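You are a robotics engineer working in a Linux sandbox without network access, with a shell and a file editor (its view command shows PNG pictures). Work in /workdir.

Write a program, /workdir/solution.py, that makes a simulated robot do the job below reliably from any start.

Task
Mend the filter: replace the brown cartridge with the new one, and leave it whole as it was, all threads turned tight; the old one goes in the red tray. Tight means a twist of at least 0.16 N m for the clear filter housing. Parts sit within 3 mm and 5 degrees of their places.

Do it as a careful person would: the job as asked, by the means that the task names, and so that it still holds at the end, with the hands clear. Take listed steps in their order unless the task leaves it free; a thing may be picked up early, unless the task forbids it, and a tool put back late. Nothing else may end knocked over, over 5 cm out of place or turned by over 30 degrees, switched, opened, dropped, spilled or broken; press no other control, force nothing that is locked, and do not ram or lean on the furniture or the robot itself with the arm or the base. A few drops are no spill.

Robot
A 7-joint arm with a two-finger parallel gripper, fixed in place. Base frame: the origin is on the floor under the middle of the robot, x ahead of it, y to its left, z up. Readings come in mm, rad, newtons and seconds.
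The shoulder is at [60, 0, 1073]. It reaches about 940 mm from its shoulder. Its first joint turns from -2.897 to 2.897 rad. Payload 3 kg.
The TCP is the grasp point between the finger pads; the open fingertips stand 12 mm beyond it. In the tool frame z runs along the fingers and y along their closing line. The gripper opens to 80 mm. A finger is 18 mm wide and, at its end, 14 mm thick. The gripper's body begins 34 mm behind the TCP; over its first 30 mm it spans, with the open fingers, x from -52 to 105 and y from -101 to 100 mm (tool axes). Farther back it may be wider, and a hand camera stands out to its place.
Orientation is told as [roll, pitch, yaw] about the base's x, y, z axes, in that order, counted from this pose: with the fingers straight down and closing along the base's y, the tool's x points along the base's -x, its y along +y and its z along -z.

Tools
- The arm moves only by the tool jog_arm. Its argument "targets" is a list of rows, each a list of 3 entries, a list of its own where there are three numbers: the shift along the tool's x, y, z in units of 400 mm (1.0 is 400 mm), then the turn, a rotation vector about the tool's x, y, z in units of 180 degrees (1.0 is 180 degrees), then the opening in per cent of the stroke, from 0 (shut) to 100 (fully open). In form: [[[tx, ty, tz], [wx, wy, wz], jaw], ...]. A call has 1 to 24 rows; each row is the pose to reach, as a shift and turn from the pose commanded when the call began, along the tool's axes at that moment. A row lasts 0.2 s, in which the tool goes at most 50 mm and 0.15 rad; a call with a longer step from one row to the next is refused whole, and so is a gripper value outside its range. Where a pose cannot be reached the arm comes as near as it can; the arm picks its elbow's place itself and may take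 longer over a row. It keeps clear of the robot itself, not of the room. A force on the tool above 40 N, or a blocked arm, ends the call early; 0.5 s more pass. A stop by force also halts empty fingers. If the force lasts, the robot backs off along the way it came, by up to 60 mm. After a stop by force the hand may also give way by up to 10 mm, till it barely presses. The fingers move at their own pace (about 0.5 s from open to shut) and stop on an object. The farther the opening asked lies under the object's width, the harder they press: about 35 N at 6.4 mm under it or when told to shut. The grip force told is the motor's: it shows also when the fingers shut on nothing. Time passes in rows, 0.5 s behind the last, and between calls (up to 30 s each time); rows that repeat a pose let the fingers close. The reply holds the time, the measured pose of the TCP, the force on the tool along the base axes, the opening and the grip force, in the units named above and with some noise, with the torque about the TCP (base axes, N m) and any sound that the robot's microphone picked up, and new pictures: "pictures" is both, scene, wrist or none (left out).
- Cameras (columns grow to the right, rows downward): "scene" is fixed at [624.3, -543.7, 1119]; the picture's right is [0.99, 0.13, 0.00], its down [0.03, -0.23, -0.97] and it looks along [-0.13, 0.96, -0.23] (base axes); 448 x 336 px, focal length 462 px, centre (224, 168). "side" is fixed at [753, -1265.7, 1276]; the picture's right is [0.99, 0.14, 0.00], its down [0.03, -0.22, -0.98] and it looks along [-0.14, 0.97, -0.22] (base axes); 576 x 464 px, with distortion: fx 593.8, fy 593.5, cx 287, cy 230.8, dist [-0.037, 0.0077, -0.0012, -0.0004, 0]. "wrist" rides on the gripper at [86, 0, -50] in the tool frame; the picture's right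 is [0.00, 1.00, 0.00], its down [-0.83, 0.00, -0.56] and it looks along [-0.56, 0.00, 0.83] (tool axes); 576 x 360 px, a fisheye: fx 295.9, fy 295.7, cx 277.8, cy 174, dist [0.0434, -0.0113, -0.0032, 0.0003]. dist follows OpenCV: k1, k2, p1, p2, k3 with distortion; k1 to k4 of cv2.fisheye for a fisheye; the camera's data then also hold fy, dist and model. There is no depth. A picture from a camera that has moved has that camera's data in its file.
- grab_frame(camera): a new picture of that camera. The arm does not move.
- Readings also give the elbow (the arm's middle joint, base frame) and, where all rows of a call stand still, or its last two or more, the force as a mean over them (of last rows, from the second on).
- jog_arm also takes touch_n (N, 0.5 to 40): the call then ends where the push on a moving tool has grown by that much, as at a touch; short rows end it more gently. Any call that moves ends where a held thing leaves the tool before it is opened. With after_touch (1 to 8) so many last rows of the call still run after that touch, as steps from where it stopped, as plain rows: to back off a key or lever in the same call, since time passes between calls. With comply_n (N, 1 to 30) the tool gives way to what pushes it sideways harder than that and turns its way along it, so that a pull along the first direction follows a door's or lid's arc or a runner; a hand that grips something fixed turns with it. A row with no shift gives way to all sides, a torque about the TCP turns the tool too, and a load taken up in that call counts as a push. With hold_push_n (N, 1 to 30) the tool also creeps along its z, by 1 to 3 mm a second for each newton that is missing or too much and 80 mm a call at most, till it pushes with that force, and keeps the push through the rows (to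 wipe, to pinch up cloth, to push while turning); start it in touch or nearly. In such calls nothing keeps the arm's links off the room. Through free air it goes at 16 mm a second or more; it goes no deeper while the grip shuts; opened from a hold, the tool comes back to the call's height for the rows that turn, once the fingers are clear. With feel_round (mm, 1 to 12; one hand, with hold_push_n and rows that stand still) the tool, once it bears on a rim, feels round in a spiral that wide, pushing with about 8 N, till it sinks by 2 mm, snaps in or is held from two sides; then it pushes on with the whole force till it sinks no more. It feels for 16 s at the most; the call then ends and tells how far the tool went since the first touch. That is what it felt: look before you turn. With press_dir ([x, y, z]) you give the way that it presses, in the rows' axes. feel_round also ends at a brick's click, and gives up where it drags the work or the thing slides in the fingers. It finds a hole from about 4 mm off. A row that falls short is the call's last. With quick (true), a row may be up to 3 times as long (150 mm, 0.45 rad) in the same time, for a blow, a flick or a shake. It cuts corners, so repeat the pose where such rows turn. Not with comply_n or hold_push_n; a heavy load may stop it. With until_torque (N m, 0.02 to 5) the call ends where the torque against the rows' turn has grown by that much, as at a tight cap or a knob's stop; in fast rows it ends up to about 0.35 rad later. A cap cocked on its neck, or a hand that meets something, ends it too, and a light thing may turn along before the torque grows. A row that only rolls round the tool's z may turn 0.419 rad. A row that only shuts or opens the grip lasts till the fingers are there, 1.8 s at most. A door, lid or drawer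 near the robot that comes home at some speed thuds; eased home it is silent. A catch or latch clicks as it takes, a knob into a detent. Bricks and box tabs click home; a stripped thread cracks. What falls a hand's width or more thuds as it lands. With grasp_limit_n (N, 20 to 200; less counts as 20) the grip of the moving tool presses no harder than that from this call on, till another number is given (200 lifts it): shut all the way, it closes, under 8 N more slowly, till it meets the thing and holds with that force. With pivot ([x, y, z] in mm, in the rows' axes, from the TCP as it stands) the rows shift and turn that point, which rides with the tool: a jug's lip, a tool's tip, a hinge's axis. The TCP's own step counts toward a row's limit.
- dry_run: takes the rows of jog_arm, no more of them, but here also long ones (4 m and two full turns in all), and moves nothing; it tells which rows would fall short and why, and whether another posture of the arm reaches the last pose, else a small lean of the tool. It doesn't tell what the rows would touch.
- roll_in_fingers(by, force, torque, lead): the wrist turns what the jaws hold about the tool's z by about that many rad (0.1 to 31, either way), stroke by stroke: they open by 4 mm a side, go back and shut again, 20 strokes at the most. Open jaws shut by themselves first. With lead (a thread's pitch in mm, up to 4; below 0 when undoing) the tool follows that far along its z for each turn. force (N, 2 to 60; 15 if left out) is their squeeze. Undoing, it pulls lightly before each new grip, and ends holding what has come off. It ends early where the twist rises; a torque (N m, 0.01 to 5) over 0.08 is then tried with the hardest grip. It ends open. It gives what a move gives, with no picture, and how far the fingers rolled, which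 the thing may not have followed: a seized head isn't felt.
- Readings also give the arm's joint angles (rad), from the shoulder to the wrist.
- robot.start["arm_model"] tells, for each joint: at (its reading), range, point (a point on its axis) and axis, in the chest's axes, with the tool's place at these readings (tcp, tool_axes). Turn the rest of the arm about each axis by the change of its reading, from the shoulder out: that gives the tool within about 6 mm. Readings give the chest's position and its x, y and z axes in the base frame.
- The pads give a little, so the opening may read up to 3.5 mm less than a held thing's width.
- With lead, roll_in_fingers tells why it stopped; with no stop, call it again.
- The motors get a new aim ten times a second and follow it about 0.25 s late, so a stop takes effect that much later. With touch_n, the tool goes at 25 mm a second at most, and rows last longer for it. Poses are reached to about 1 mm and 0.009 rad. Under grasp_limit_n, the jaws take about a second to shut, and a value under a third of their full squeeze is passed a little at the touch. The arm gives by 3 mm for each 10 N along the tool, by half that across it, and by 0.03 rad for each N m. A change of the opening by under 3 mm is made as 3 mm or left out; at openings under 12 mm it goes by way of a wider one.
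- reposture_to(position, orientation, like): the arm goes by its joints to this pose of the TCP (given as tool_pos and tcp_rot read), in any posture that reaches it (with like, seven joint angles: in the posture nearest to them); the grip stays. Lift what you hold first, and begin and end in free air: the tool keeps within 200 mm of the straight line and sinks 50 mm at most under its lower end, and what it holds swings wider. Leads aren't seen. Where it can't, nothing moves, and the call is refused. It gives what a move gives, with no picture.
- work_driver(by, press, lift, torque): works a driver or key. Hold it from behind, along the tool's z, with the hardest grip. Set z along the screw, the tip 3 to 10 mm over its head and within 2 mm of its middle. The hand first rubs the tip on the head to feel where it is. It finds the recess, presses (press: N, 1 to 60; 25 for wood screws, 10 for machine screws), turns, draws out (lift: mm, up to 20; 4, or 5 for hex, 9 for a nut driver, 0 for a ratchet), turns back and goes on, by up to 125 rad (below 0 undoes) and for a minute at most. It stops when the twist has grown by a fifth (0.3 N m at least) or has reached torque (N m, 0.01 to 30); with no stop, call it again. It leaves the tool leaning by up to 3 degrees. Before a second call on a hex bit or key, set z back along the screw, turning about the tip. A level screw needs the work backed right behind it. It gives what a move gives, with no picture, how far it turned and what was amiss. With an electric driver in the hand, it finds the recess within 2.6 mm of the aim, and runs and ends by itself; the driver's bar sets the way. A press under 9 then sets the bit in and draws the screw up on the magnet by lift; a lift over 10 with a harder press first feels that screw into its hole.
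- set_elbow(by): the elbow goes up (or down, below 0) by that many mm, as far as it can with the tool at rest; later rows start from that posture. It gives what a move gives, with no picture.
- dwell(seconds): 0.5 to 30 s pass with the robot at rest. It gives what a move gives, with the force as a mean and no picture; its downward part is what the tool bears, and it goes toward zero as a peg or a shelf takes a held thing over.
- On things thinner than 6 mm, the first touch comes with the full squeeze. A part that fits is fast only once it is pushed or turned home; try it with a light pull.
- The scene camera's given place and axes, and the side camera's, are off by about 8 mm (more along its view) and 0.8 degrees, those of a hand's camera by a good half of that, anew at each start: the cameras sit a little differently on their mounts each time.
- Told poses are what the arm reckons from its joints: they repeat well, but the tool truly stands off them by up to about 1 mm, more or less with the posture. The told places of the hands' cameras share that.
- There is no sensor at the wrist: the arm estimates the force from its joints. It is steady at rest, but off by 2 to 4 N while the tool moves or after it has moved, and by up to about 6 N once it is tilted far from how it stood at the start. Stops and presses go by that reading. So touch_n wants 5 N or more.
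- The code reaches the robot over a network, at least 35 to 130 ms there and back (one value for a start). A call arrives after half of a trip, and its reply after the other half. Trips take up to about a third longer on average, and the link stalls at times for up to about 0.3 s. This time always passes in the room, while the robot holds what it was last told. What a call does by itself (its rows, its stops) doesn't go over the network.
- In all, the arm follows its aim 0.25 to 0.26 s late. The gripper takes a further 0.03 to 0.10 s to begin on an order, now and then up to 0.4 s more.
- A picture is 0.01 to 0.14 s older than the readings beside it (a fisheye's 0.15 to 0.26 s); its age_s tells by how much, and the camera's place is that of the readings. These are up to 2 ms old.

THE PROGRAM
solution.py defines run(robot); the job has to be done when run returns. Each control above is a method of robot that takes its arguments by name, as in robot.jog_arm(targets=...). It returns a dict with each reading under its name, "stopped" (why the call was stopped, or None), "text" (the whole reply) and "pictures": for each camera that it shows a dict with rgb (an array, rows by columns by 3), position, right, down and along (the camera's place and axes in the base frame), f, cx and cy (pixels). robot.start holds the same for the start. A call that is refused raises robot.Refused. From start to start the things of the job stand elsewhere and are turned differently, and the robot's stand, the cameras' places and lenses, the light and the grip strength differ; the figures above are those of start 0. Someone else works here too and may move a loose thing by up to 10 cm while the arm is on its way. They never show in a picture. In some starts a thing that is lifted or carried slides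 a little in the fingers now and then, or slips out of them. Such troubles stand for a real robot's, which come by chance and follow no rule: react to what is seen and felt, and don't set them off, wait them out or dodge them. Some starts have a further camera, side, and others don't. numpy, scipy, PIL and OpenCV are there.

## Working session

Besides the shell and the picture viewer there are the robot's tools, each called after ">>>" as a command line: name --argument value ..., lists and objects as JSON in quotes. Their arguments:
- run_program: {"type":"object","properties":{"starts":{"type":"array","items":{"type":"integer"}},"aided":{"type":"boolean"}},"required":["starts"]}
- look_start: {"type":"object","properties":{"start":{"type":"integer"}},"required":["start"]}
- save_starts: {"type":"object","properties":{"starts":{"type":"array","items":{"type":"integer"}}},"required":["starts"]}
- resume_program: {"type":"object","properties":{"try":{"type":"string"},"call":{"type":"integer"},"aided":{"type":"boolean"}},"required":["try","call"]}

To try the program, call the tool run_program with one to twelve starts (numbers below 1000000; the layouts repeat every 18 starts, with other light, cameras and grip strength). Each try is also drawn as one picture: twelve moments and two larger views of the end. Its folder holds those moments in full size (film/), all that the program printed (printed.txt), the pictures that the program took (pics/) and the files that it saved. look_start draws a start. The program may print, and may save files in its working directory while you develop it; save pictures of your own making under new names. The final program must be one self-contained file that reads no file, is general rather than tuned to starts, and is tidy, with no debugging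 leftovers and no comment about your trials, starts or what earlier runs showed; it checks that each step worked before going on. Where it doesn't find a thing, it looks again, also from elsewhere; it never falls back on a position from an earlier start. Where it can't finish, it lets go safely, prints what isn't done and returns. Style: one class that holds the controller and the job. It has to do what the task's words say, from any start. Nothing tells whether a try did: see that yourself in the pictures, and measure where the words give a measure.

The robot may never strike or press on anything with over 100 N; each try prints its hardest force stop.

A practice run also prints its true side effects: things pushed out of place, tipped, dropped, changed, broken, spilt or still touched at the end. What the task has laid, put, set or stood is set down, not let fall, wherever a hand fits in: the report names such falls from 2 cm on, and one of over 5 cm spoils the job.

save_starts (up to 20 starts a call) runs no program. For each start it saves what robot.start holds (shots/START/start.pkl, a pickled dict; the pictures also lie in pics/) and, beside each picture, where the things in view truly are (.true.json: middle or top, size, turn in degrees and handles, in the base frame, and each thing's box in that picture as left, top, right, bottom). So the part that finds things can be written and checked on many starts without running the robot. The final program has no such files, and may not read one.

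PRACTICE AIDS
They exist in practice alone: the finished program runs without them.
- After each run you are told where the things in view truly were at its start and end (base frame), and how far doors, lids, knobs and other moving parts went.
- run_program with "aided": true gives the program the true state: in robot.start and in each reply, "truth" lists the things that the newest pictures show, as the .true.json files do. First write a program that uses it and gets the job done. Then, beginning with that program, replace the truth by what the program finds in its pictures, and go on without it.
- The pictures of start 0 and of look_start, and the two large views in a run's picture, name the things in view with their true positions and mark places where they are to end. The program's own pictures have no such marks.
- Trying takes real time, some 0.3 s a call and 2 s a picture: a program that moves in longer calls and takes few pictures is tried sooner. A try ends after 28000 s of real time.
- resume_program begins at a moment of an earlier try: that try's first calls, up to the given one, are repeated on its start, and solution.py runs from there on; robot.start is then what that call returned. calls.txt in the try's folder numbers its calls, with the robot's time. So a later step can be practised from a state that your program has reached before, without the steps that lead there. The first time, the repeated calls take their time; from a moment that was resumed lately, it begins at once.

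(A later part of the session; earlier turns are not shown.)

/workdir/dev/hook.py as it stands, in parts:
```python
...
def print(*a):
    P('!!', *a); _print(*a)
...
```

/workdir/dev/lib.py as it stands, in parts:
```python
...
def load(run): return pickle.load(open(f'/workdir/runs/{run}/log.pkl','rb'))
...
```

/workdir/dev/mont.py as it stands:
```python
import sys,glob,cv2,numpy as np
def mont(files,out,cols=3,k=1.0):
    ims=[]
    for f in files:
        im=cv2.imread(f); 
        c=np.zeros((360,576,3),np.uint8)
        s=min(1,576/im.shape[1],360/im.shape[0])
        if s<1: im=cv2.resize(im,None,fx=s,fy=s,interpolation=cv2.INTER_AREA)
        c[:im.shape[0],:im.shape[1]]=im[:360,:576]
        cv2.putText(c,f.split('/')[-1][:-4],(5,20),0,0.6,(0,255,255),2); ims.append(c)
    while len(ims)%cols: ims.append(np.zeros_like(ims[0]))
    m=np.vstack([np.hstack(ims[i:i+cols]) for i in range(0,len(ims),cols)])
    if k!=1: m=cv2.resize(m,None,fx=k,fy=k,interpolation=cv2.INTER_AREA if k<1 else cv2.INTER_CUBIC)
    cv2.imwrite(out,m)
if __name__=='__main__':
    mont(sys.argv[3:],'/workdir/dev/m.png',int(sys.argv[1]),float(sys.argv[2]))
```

```bash
cd /workdir && head -150 runs/018_start1/trace.txt | cut -c1-220
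```

```text
> get_bearings
  #1 t4.3 n11  [688.3, 287.2, 1119.6] [-0.002, 0.072, 1.286] F [0.0, 0.9, -0.4] Tz -0.09 w 80.1 q7 -0.85  
  #2 t5.1 n1  [688.4, 287.1, 1119.7] [-0.004, 0.072, 1.285] F [0.1, 0.9, -0.2] Tz -0.07 w 80.1 q7 -0.85  
  #3 pic 0
  #4 t6.8 n5  [600.5, 360.4, 1120.5] [0.005, 0.072, 0.787] F [0.2, 1.1, -0.5] Tz 0.03 w 80.1 q7 -0.21  
  #5 t7.6 n1  [600.4, 360.4, 1120.4] [0.005, 0.072, 0.787] F [0.2, 1.0, -0.5] Tz 0.02 w 80.1 q7 -0.21  
  #6 pic 1
  #7 t9.4 n5  [526.6, 448.9, 1120.0] [-0.003, 0.066, 0.284] F [1.1, 0.7, -1.1] Tz -0.19 w 80.1 q7 0.46  
  #8 t10.2 n1  [526.8, 448.7, 1119.9] [-0.002, 0.066, 0.286] F [1.2, 0.7, -1.1] Tz -0.19 w 80.1 q7 0.46  
  #9 pic 2
   find True leaflet [832.74 709.16 852.21] [ 0.76 -0.64  0.  ] 0.97 
  #10 t15.1 n10  [684.5, 432.9, 952.3] [0.002, 0.003, -0.793] F [0.6, 0.4, 0.1] Tz 0.03 w 80.1 q7 1.30  
  #11 t15.9 n1  [684.3, 433.1, 952.8] [0.004, 0.004, -0.791] F [0.6, 0.6, 0.2] Tz 0.03 w 80.1 q7 1.30  
  #12 pic 3
  #13 t21.0 n22  [684.6, 433.4, 952.5] [0.002, 0.005, 2.014] F [-0.3, 0.6, -0.7] Tz 0.06 w 80.1 q7 -1.33  
  #14 t24.0 n12  [684.4, 434.2, 952.4] [0.002, 0.002, -2.882] F [-0.2, 1.0, 0.4] Tz -0.05 w 80.1 q7 -2.65  
  #15 t24.8 n1  [684.5, 434.2, 952.6] [0.002, 0.002, -2.883] F [-0.2, 1.0, 0.4] Tz -0.05 w 80.1 q7 -2.65  
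  #16 pic 4
  #17 t29.2 n18  [684.4, 434.1, 952.5] [0.002, -0.003, 1.308] F [0.0, 1.5, -0.4] Tz -0.1 w 80.1 q7 -0.67  
  #18 t30.0 n1  [684.4, 434.0, 952.4] [0.002, -0.003, 1.309] F [-0.1, 1.5, -0.5] Tz -0.1 w 80.1 q7 -0.67  
  #19 pic 5
  #20 t31.5 n2  [681.9, 433.6, 944.0] [-0.002, 0.004, 1.309] F [-0.1, 1.1, -0.7] Tz 0.11 w 20.3 q7 -0.67  
  #21 t35.3 n22 {'touch_n': 6} [681.9, 433.6, 911.5] [-0.002, 0.004, 1.309] F [-0.7, 0.0, 1.6] Tz 0.22 w 20.3 q7 -0.67 stopped in row 16: the force on the tool changed by as much  
  #22 t36.3 n2  [681.4, 433.9, 942.8] [0.002, -0.003, 1.309] F [0.6, 0.3, 0.2] Tz 0.16 w 20.3 q7 -0.67  
  #23 t37.9 n3  [681.4, 433.9, 942.8] [0.004, -0.003, 1.309] F [0.6, 0.3, 0.1] Tz 0.16 w 79.8 q7 -0.67  
   top 899.5 seen 906.3710403299009
   find True leaflet [828.53 709.15 862.95] [ 0.77 -0.64  0.  ] 1.00 true [823.0, 710.0, 863.0] tilt 0 yaw -40.0
   find True tray [826.43 294.74 768.48] [0.7  0.71 0.  ] 1.00 true [827.0, 297.0, 753.0] tilt 0 yaw -45.0
   find True new cartridge [585.18 577.11 789.85] [0. 0. 1.] 0.88 true [586.0, 578.0, 789.0] tilt 0 yaw -11.0
   mount [-0.35  3.08 -5.3 ] [-0.08  0.21 -0.24] foot [681.68 433.82 738.5 ] true [682.0, 435.0, 830.0] tilt 0 yaw -45.0
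> take_housing_off
> approach housing -0.39074410165578 0.0
  #24 t46.9 n15  [681.9, 434.1, 942.1] [0.003, 0.002, -0.395] F [0.6, 0.9, -0.3] Tz 0.11 w 79.8 q7 0.94  
  #25 t47.7 n1  [681.9, 434.0, 942.1] [0.004, 0.002, -0.393] F [0.5, 1.0, -0.4] Tz 0.12 w 79.8 q7 0.94  
  #26 pic 6
   find True housing [681.8  433.87 830.01] [0. 0. 1.] 0.84 true [682.0, 435.0, 830.0] tilt 0 yaw -45.0
  #27 t49.0 n2  [681.3, 433.8, 926.1] [0.002, 0.002, -0.393] F [0.5, 0.7, -0.4] Tz -0.07 w 79.8 q7 0.94  
  #28 t51.4 n9 {'touch_n': 9} [681.6, 433.3, 886.2] [0.002, 0.002, -0.393] F [0.4, 0.7, 0.0] Tz 0.2 w 79.8 q7 0.93  
  #29 t52.2 n1  [681.6, 433.3, 886.4] [0.004, 0.002, -0.393] F [0.4, 0.7, 0.0] Tz 0.2 w 79.8 q7 0.93  
  #30 pic 7
   find True housing [681.57 434.13 830.43] [0. 0. 1.] 0.90 true [682.0, 435.0, 830.0] tilt 0 yaw -45.0
  #31 t53.4 n2 {'touch_n': 9} [681.7, 434.7, 886.7] [-0.003, -0.003, -0.392] F [0.7, 0.9, 0.3] Tz 0.03 w 79.8 q7 0.94  
  #32 t54.4 n2  [682.0, 433.6, 886.5] [-0.003, -0.003, -0.392] F [0.6, 0.5, 0.2] Tz -0.02 w 79.8 q7 0.94  
  #33 t55.8 n3  [682.3, 434.6, 886.9] [-0.005, -0.003, -0.392] F [4.5, 4.0, -0.1] Tz -0.01 w 57.7 q7 0.94  
  #34 t59.4 n15  [681.9, 434.8, 888.7] [-0.005, 0.002, -2.669] F [0.3, 2.6, -0.9] Tz 0.04 w 57.7 q7 -2.81  
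  #35 t60.8 n3  [682.1, 433.8, 888.6] [0.003, 0.0, -2.668] F [0.8, 0.4, -0.6] Tz -0.09 w 79.8 q7 -2.81  
  #36 t62.0 n3  [682.0, 433.8, 888.6] [0.003, 0.0, -2.67] F [0.8, 0.4, -0.7] Tz -0.1 w 79.8 q7 -2.81  
  #37 t64.8 n11  [681.7, 433.9, 889.1] [-0.005, -0.002, -0.398] F [0.1, 0.6, -0.5] Tz -0.06 w 79.8 q7 0.95  
  #38 t65.8 n2  [681.6, 433.7, 888.3] [-0.003, 0.0, -0.391] F [0.4, 0.4, -0.2] Tz -0.06 w 79.8 q7 0.94  
  #39 t67.2 n3  [682.0, 434.7, 888.6] [-0.003, 0.0, -0.391] F [4.2, 4.6, -0.1] Tz 0.08 w 57.7 q7 0.94  
  #40 t70.8 n15  [681.7, 434.5, 890.3] [-0.006, 0.002, -2.665] F [1.5, 4.2, -1.2] Tz -0.01 w 57.7 q7 -2.81  
  #41 t72.2 n3  [682.1, 433.7, 890.7] [-0.005, 0.002, -2.674] F [0.7, 1.0, -1.3] Tz 0.07 w 79.6 q7 -2.80  
  #42 t73.4 n3  [682.1, 433.7, 890.6] [-0.005, 0.002, -2.674] F [0.7, 1.0, -1.3] Tz 0.08 w 79.6 q7 -2.80  
  #43 t76.2 n11  [682.1, 434.1, 890.9] [0.005, 0.002, -0.396] F [0.4, 1.6, 0.6] Tz 0.04 w 79.6 q7 0.93  
  #44 t77.2 n2  [681.8, 433.6, 889.7] [-0.002, -0.004, -0.389] F [0.2, 1.3, 1.2] Tz 0.01 w 79.6 q7 0.93  
  #45 t78.6 n3  [681.8, 434.4, 889.9] [-0.003, -0.004, -0.389] F [3.6, 4.8, 1.1] Tz -0.02 w 56.9 q7 0.93  
  #46 t82.2 n15  [681.4, 434.3, 891.7] [-0.003, 0.0, -2.668] F [0.2, 2.6, -0.2] Tz 0.09 w 56.9 q7 -2.81  
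  #47 t83.7 n3  [681.7, 433.5, 891.9] [0.005, -0.002, -2.669] F [0.7, 0.8, 0.1] Tz -0.16 w 80.1 q7 -2.80  
  #48 t84.8 n3  [681.7, 433.5, 891.9] [0.005, -0.002, -2.669] F [0.7, 0.7, 0.2] Tz -0.16 w 80.1 q7 -2.80  
  #49 t87.7 n11  [681.4, 433.8, 891.6] [-0.005, 0.004, -0.398] F [0.3, 0.8, 0.1] Tz 0.01 w 80.1 q7 0.94  
  #50 t88.7 n2  [681.5, 433.4, 892.1] [0.002, -0.004, -0.395] F [0.3, 0.6, 0.1] Tz 0.07 w 80.1 q7 0.94  
  #51 t90.1 n3  [681.7, 434.3, 892.1] [0.0, -0.004, -0.395] F [4.3, 4.0, 0.0] Tz 0.12 w 57.2 q7 0.94  
  #52 t93.7 n15  [681.2, 434.0, 893.8] [-0.002, -0.002, -2.667] F [0.8, 4.0, -0.7] Tz -0.06 w 57.2 q7 -2.80  
  #53 t95.1 n3  [681.4, 432.9, 893.8] [-0.002, -0.002, -2.676] F [0.8, 1.1, -0.2] Tz 0.02 w 80.1 q7 -2.79  
  #54 t96.3 n3  [681.4, 432.9, 893.7] [-0.002, -0.002, -2.677] F [0.9, 1.1, -0.2] Tz 0.02 w 80.1 q7 -2.79  
  #55 t99.2 n11  [681.5, 433.9, 894.3] [0.005, 0.0, -0.4] F [0.2, 1.0, -1.1] Tz -0.02 w 80.1 q7 0.94  
  #56 t100.2 n2  [681.5, 433.8, 894.1] [0.003, 0.0, -0.386] F [0.1, 0.7, -0.6] Tz 0.1 w 80.1 q7 0.93  
  #57 t101.6 n3  [681.8, 434.2, 894.4] [-0.003, -0.005, -0.386] F [0.3, -0.3, 2.2] Tz -0.01 w 57.7 q7 0.94  
  #58 t105.0 n14  [681.5, 433.8, 896.1] [0.0, 0.0, -2.833] F [-0.9, 2.2, -0.8] Tz 0.01 w 57.7 q7 -2.66  
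  #59 t107.6 n10 {'touch_n': 7} [681.9, 433.7, 904.3] [0.002, -0.002, -2.831] F [-0.2, 0.4, -1.5] Tz -0.02 w 57.7 q7 -2.66  
> carry
  #60 t111.9 n18  [421.4, 641.7, 870.2] [-0.002, -0.003, -2.969] F [1.4, 1.1, -1.4] Tz -0.07 w 57.7 q7 -2.03  
  #61 t112.7 n1  [421.3, 641.7, 869.8] [-0.002, -0.003, -2.978] F [1.2, 0.9, -1.6] Tz -0.08 w 57.7 q7 -2.02  
  #62 pic 8
   held [  0.6   -0.02 126.25] [-0. -0. -1.] -> [-13.09   2.74 125.91] [ 0.09 -0.02 -1.  ] 0.47 [414.97 639.2  813.08] true [422.0, 642.0, 812.0] tilt 0 yaw 5.0
  #63 t113.9 n2  [422.1, 645.0, 871.2] [0.002, 0.089, -2.978] F [0.1, -0.1, -1.7] Tz -0.08 w 57.7 q7 -1.96  
  #64 t115.1 n3 {'touch_n': 7} [422.0, 644.3, 865.2] [0.002, 0.098, -2.977] F [0.2, 0.7, -0.3] Tz 0.0 w 57.7 q7 -1.95  
  #65 t117.3 n12 {'touch_n': 6} [422.4, 644.3, 859.0] [0.002, 0.098, -2.977] F [0.0, 1.2, 1.3] Tz 0.06 w 57.7 q7 -1.95 stopped in row 8: the force on the tool changed by as much a 
  #66 t118.7 n3  [422.4, 644.3, 859.0] [0.002, 0.098, -2.977] F [0.1, 1.4, 0.9] Tz 0.05 w 79.8 q7 -1.95  
  #67 t120.1 n4  [423.0, 644.1, 913.8] [0.002, 0.098, -2.977] F [0.2, 1.5, -0.7] Tz -0.24 w 79.8 q7 -1.97  
  #68 t120.9 n1  [422.8, 644.2, 913.5] [0.002, 0.098, -2.977] F [0.2, 1.5, -0.7] Tz -0.23 w 79.8 q7 -1.97  
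  #69 pic 9
   find False housing [421.68 641.82 800.  ] [0. 0. 1.] 0.00 true [435.0, 646.0, 799.0] tilt 0 yaw 5.0
!! Setback: the housing did not stay as it was set down.
> recover
  #70 t122.2 n3  [422.8, 644.2, 913.6] [0.002, 0.098, -2.977] F [0.2, 1.5, -0.6] Tz -0.23 w 79.8 q7 -1.97  
  #71 t126.6 n19  [695.6, 283.7, 1131.9] [0.002, 0.066, 1.288] F [0.0, 0.6, -0.5] Tz -0.01 w 79.8 q7 -0.81  
  #72 t127.4 n1  [695.4, 284.2, 1131.9] [0.002, 0.067, 1.29] F [0.1, 0.6, -0.4] Tz 0.0 w 79.8 q7 -0.81  
  #73 pic 10
  #74 t129.1 n5  [607.2, 358.6, 1133.4] [0.0, 0.07, 0.78] F [0.4, 0.6, 0.2] Tz 0.04 w 79.8 q7 -0.17  
  #75 t129.9 n1  [607.5, 358.3, 1133.1] [0.002, 0.07, 0.782] F [0.4, 0.6, 0.1] Tz 0.04 w 79.8 q7 -0.17  
  #76 pic 11
  #77 t131.7 n5  [532.1, 445.9, 1133.7] [-0.002, 0.07, 0.284] F [0.7, 0.3, 1.2] Tz 0.02 w 79.8 q7 0.49  
  #78 t132.5 n1  [532.4, 445.7, 1133.6] [-0.002, 0.07, 0.286] F [0.7, 0.3, 1.2] Tz 0.03 w 79.8 q7 0.49  
  #79 pic 12
   find True foot [680.59 432.75 765.56] [0. 0. 1.] 0.95 true [694.0, 428.0, 771.0] tilt 0 yaw -45.0
   find True tray [826.1  294.22 768.47] [0.7  0.71 0.  ] 0.99 
   find True housing [433.12 645.35 799.75] [0. 0. 1.] 0.55 true [435.0, 646.0, 799.0] tilt 0 yaw 5.0
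   find True new cartridge [584.78 576.83 789.62] [0. 0. 1.] 0.87 true [586.0, 577.0, 789.0] tilt 0 yaw -11.0
   find True brown cartridge [680.85 432.31 824.06] [0. 0. 1.] 0.69 true [681.0, 434.0, 823.0] tilt 0 yaw -45.0
> bin_old
> approach brown cartridge 0.6082500239867372 0.3
  #80 t140.3 n9  [680.5, 432.3, 910.2] [0.0, -0.298, 0.604] F [0.4, 1.2, -0.2] Tz 0.01 w 63.7 q7 0.09  
  #81 t141.1 n1  [680.5, 432.3, 910.2] [0.0, -0.298, 0.604] F [0.5, 1.2, -0.2] Tz 0.0 w 63.7 q7 0.09  
  #82 pic 13
   find True brown cartridge [680.69 432.26 824.16] [0. 0. 1.] 0.83 true [681.0, 434.0, 823.0] tilt 0 yaw -45.0
  #83 t142.3 n2  [680.8, 432.8, 895.6] [0.0, -0.298, 0.604] F [0.4, 0.9, -0.7] Tz -0.04 w 63.7 q7 0.09  
  #84 t144.7 n9 {'touch_n': 9} [680.9, 432.0, 855.9] [0.0, -0.298, 0.604] F [0.5, 0.8, -0.1] Tz 0.06 w 63.7 q7 0.10  
  #85 t145.5 n1  [680.9, 432.1, 856.1] [0.0, -0.298, 0.604] F [0.5, 0.8, -0.1] Tz 0.06 w 63.7 q7 0.10  
  #86 pic 14
   find True brown cartridge [680.74 432.59 823.97] [0. 0. 1.] 0.90 true [681.0, 434.0, 823.0] tilt 0 yaw -45.0
  #87 t146.7 n2 {'touch_n': 9} [680.7, 432.8, 855.1] [0.0, -0.299, 0.614] F [0.9, 0.9, -0.3] Tz -0.03 w 63.7 q7 0.09  
  #88 t148.1 n3  [680.7, 432.8, 855.2] [0.0, -0.299, 0.614] F [0.8, 0.7, -0.2] Tz -0.02 w 38.2 q7 0.09  
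> carry
  #89 t150.9 n11  [826.5, 294.6, 839.1] [0.002, -0.299, 0.368] F [0.0, 0.7, -0.6] Tz -0.13 w 38.2 q7 0.04  
  #90 t151.7 n1  [826.4, 294.7, 839.0] [0.002, -0.299, 0.368] F [0.1, 0.6, -0.6] Tz -0.14 w 38.2 q7 0.04  
  #91 pic 15
   held [24.46 -0.19 79.04] [-0.29  0.   -0.96] -> [24.98 -0.03 82.09] [-0.42  0.01 -0.91] 0.41 [833.24 297.76 804.19] true [827.0, 295.0, 808.0] tilt 0 yaw -59.0
  #92 t153.2 n3  [814.6, 289.6, 840.9] [0.005, -0.44, 0.366] F [0.8, 0.3, -1.4] Tz -0.22 w 38.2 q7 0.05  
  #93 t154.4 n3 {'touch_n': 7} [814.7, 289.7, 835.0] [0.005, -0.44, 0.366] F [0.6, 0.0, -0.7] Tz 0.04 w 38.2 q7 0.05  
  #94 t157.2 n12 {'touch_n': 6} [814.8, 290.4, 826.7] [-0.005, -0.438, 0.372] F [0.8, 0.2, -0.3] Tz 0.0 w 38.2 q7 0.06 stopped in row 11: the force on the tool changed by as much  
  #95 t158.6 n3  [814.8, 290.4, 826.7] [-0.005, -0.438, 0.372] F [0.7, 0.1, -0.9] Tz 0.0 w 64.2 q7 0.06  
  #96 t160.0 n4  [814.7, 289.7, 881.6] [0.003, -0.44, 0.367] F [0.7, 0.4, 0.3] Tz -0.16 w 64.2 q7 0.05  
  #97 t160.8 n1  [814.6, 289.9, 881.3] [0.003, -0.44, 0.367] F [0.7, 0.4, 0.2] Tz -0.15 w 64.2 q7 0.05  
  #98 pic 16
   find True brown cartridge [826.04 293.56 794.  ] [0. 0. 1.] 0.52 true [827.0, 295.0, 793.0] tilt 0 yaw -58.0
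> fit_part new cartridge
> approach new cartridge 0.8326099061742551 0.15
  #99 t164.8 n16  [585.0, 577.6, 876.1] [-0.002, -0.154, 0.829] F [0.8, 1.4, -1.2] Tz 0.0 w 64.2 q7 0.10  
  #100 t165.7 n1  [585.1, 577.5, 876.2] [-0.002, -0.154, 0.829] F [0.8, 1.5, -1.2] Tz 0.0 w 64.2 q7 0.10  
  #101 pic 17
   find True new cartridge [586.04 577.02 789.62] [0. 0. 1.] 0.93 true [586.0, 577.0, 789.0] tilt 0 yaw -11.0
  #102 t166.8 n2  [586.5, 576.8, 861.1] [0.003, -0.148, 0.829] F [0.8, 1.4, 0.5] Tz 0.08 w 64.2 q7 0.10  
  #103 t169.2 n9 {'touch_n': 9} [586.4, 577.2, 821.1] [0.003, -0.148, 0.829] F [0.3, 1.3, -0.2] Tz 0.03 w 64.2 q7 0.10  
  #104 t170.0 n1  [586.3, 577.2, 821.1] [0.003, -0.148, 0.829] F [0.3, 1.4, -0.2] Tz 0.03 w 64.2 q7 0.10  
  #105 pic 18
   find True new cartridge [585.86 576.7  789.31] [0. 0. 1.] 0.92 true [586.0, 577.0, 789.0] tilt 0 yaw -11.0
  #106 t171.2 n2 {'touch_n': 9} [586.2, 577.1, 820.9] [0.0, -0.152, 0.834] F [0.3, 1.3, -0.1] Tz -0.07 w 64.2 q7 0.10  
  #107 t172.6 n3  [586.2, 577.1, 821.1] [-0.002, -0.152, 0.834] F [0.1, 1.4, 0.0] Tz -0.07 w 38.5 q7 0.10  
> carry
  #108 t175.0 n8  [681.9, 433.1, 888.2] [-0.002, -0.15, 0.857] F [-0.1, 1.0, -1.5] Tz 0.05 w 38.5 q7 -0.18  
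  #109 t175.8 n1  [681.9, 433.1, 887.9] [-0.002, -0.15, 0.859] F [-0.1, 1.0, -1.4] Tz 0.05 w 38.5 q7 -0.18  
  #110 pic 19
   held [13.13  0.15 82.25] [-0.15 -0.   -0.99] -> [13.94  0.34 79.57] [-0.14 -0.01 -0.99] 0.86 [680.47 431.39 858.64] true [682.0, 433.0, 857.0] tilt 0 yaw -9.0
   find True foot [681.37 433.44 765.49] [0. 0. 1.] 0.95 true [694.0, 428.0, 771.0] tilt 0 yaw -45.0
  #111 t177.0 n2  [682.7, 434.9, 885.2] [0.003, -0.143, 0.857] F [-0.1, 0.5, -0.9] Tz 0.16 w 38.5 q7 -0.18  
  #112 t179.0 n7 {'touch_n': 7} [682.7, 434.8, 861.0] [-0.002, -0.145, 0.859] F [0.1, -0.8, 0.3] Tz 0.14 w 38.5 q7 -0.18  
  #113 t181.0 n12 {'touch_n': 6} [682.8, 434.9, 855.1] [-0.002, -0.145, 0.857] F [0.2, 0.0, -0.1] Tz 0.1 w 38.5 q7 -0.18 stopped in row 7: the force on the tool changed by as much a 
  #114 t182.4 n3  [683.2, 435.1, 854.9] [-0.002, -0.145, 0.857] F [1.3, 0.6, 0.1] Tz -0.03 w 64.5 q7 -0.18  
  #115 t183.8 n4  [683.1, 435.7, 909.6] [0.0, -0.145, 0.857] F [0.4, -0.8, -1.3] Tz -0.08 w 64.5 q7 -0.18  
```

```bash
cd /workdir && p=runs/018_start1/pics; python3 dev/mont.py 3 1.0 $p/024_wrist.png $p/033_wrist.png $p/080_wrist.png $p/088_wrist.png $p/093_wrist.png $p/103_wrist.png $p/107_wrist.png $p/113_wrist.png $p/121_wrist.png
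```

```text
(no output)
```

View /workdir/dev/m.png

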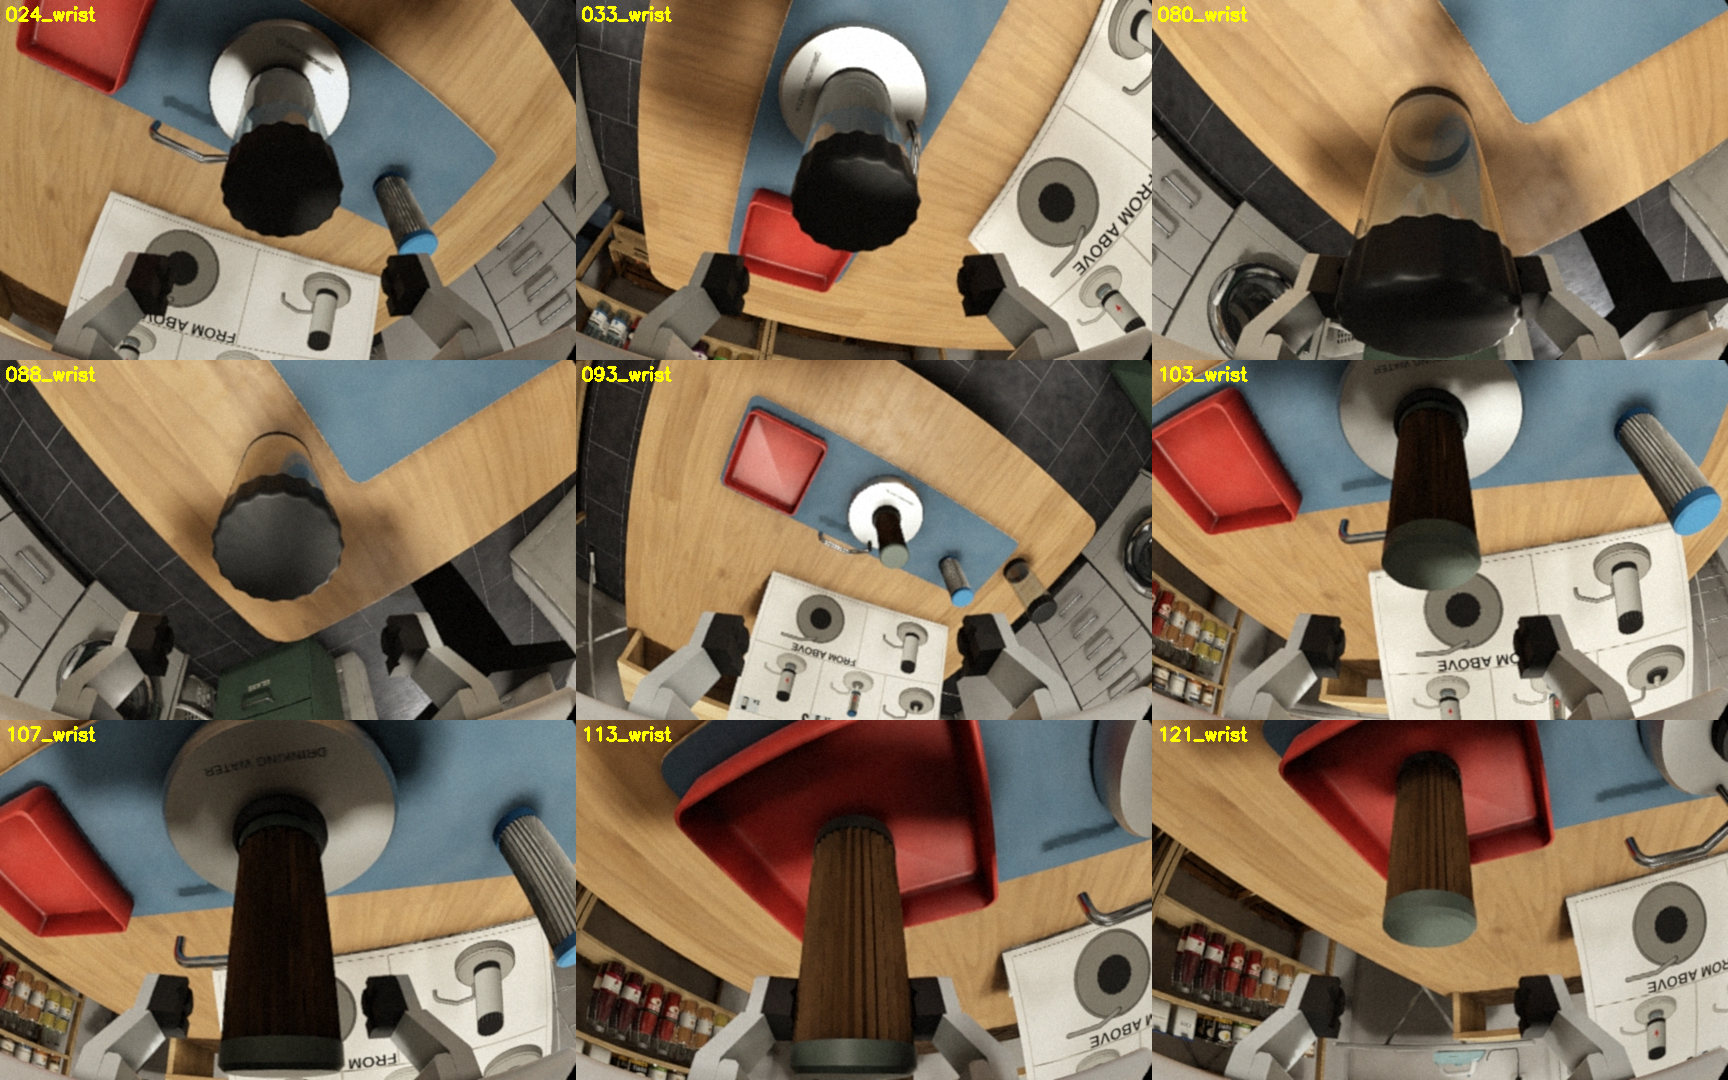

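```bash
cd /workdir && cat > dev/z1.py <<'E'
from lib import *
def pic(run,n):
    j=json.load(open(f'/workdir/runs/{run}/pics/{n:03d}_wrist.json'))
    im=cv2.imread(f'/workdir/runs/{run}/pics/{n:03d}_wrist.png')
    return j,im
j,im=pic('018_start1',80); print(j)
ims=[]
for n,box in ((80,(170,60,400,360)),(88,(170,40,400,340)),(93,(400,150,515,300))):
    j,im=pic('018_start1',n); c=im[box[1]:box[3],box[0]:box[2]]
    c=(255*(c/255.)**0.7).astype(np.uint8)
    ims.append(cv2.resize(c,(575,750),interpolation=cv2.INTER_CUBIC))
cv2.imwrite('/workdir/dev/c.png',np.hstack(ims))
E
cd dev && python3 z1.py
```

```text
{'position': [506.4, 654.6, 919.4], 'right': [0.1633, -0.9866, -0.0016], 'down': [-0.8126, -0.1354, 0.567], 'along': [-0.5596, -0.0914, -0.8237], 'f': 295.9, 'cx': 277.8, 'cy': 174.0, 'fy': 295.7, 'dist': [0.0434, -0.0113, -0.0032, 0.0003], 'model': 'fisheye', 'age_s': 0.237}
```

View /workdir/dev/c.png

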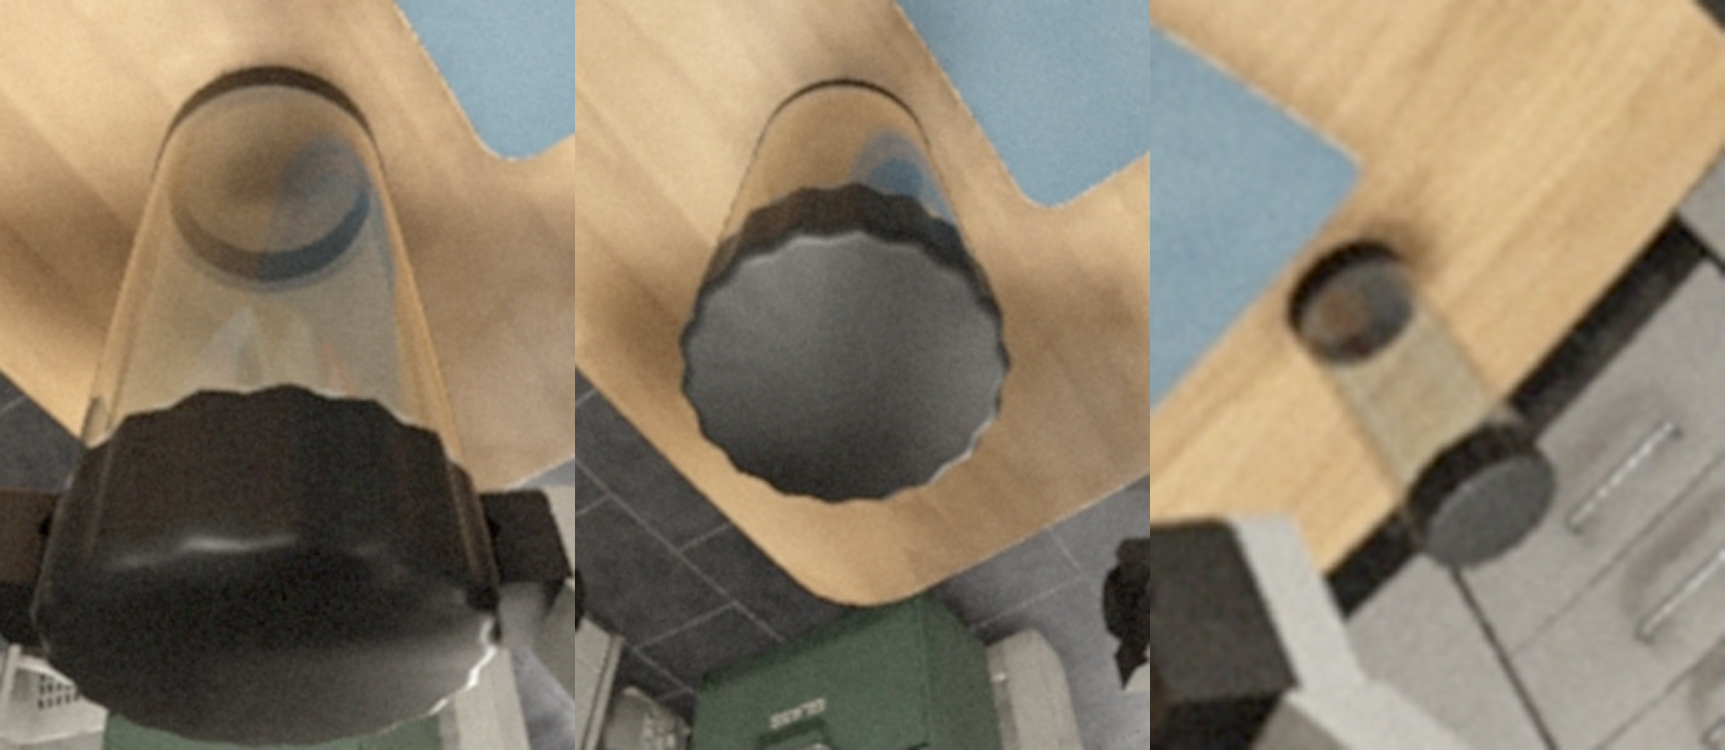

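```bash
cd /workdir && python3 - <<'E'
import pickle
L=pickle.load(open('runs/017_start9/log.pkl','rb'))
for l in L[::-1]:
    if l.get('truth'):
        for t in l['truth']: print(t)
        break
E
for r in 004 005 006 007 008 009 010 011 012; do echo == $r; grep -n -i "left the tool\|slip" runs/${r}_start0/calls.txt runs/${r}_start0/printed.txt | cut -c1-200 | head -4; done; head -20 runs/011_start0/calls.txt | cut -c1-200
```

```text
{'name': 'new cartridge', 'centre': [514.0, 671.0, 750.0], 'size': [40.0, 40.0, 103.0], 'yaw': -45.0, 'tilt': 90, 'foot_top_z': [728.0, 772.0]}
{'name': 'clear filter housing', 'centre': [506.0, 470.0, 830.0], 'size': [59.0, 59.0, 139.0], 'yaw': -45.0, 'tilt': 0, 'foot_top_z': [760.0, 899.0]}
{'name': 'brown cartridge', 'centre': [506.0, 470.0, 823.0], 'size': [40.0, 40.0, 103.0], 'yaw': -45.0, 'tilt': 0, 'foot_top_z': [772.0, 875.0]}
{'name': 'red tray', 'top': [651.0, 332.0, 742.0], 'size': [120.0, 120.0], 'yaw': -45.0}
{'name': 'filter foot', 'centre': [518.0, 464.0, 771.0], 'size': [155.0, 139.0, 66.0], 'yaw': -45.0, 'tilt': 0, 'foot_top_z': [738.0, 804.0]}
{'name': 'tap filter leaflet', 'centre': [711.0, 732.0, 863.0], 'size': [420.0, 193.0, 265.0], 'yaw': -39.0, 'tilt': 0, 'foot_top_z': [730.0, 995.0]}
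{'name': 'blue filter mat', 'centre': [509.0, 474.0, 734.0], 'size': [560.0, 170.0, 8.0], 'yaw': -45.0, 'tilt': 0, 'foot_top_z': [730.0, 738.0]}
{'name': 'red tray', 'centre': [651.0, 332.0, 753.0], 'size': [130.0, 130.0, 30.0], 'yaw': -45.0, 'tilt': 0, 'foot_top_z': [738.0, 768.0]}
== 004
== 005
== 006
== 007
== 008
== 009
== 010
== 011
== 012
runs/012_start0/printed.txt:3:FAIL t 166.9 p [507.0, 403.3, 926.3] rot [-0.007, -0.003, 0.07] F [3.4, 1.7, -0.4] T [-0.1, 0.3, 0.03] w 0.0 26.6 q7 0.848 stop stopped in row 8: the held thing left the 
runs/012_start0/printed.txt:5:   | stopped in row 8: the held thing left the tool; the commanded pose is now the measured one
1 3.4 s jog_arm
2 4.6 s jog_arm
3 6.3 s jog_arm
4 7.5 s jog_arm
5 71.0 s roll_in_fingers
6 87.8 s roll_in_fingers
7 87.9 s grab_frame
8 90.0 s jog_arm
9 92.9 s jog_arm
10 95.3 s jog_arm
11 97.5 s jog_arm
12 98.8 s jog_arm
13 98.9 s grab_frame
14 101.0 s jog_arm
15 103.8 s jog_arm
16 105.2 s jog_arm
17 106.2 s jog_arm
18 106.3 s grab_frame
19 108.6 s jog_arm
20 109.8 s jog_arm
```

```bash
cd /workdir && for r in 006 008 009 010 011; do echo == $r; cut -c1-190 runs/${r}_start0/printed.txt | grep -n -B6 -A2 -i "left the tool" | head -24; done
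```

```text
== 006
== 008
== 009
== 010
== 011
```

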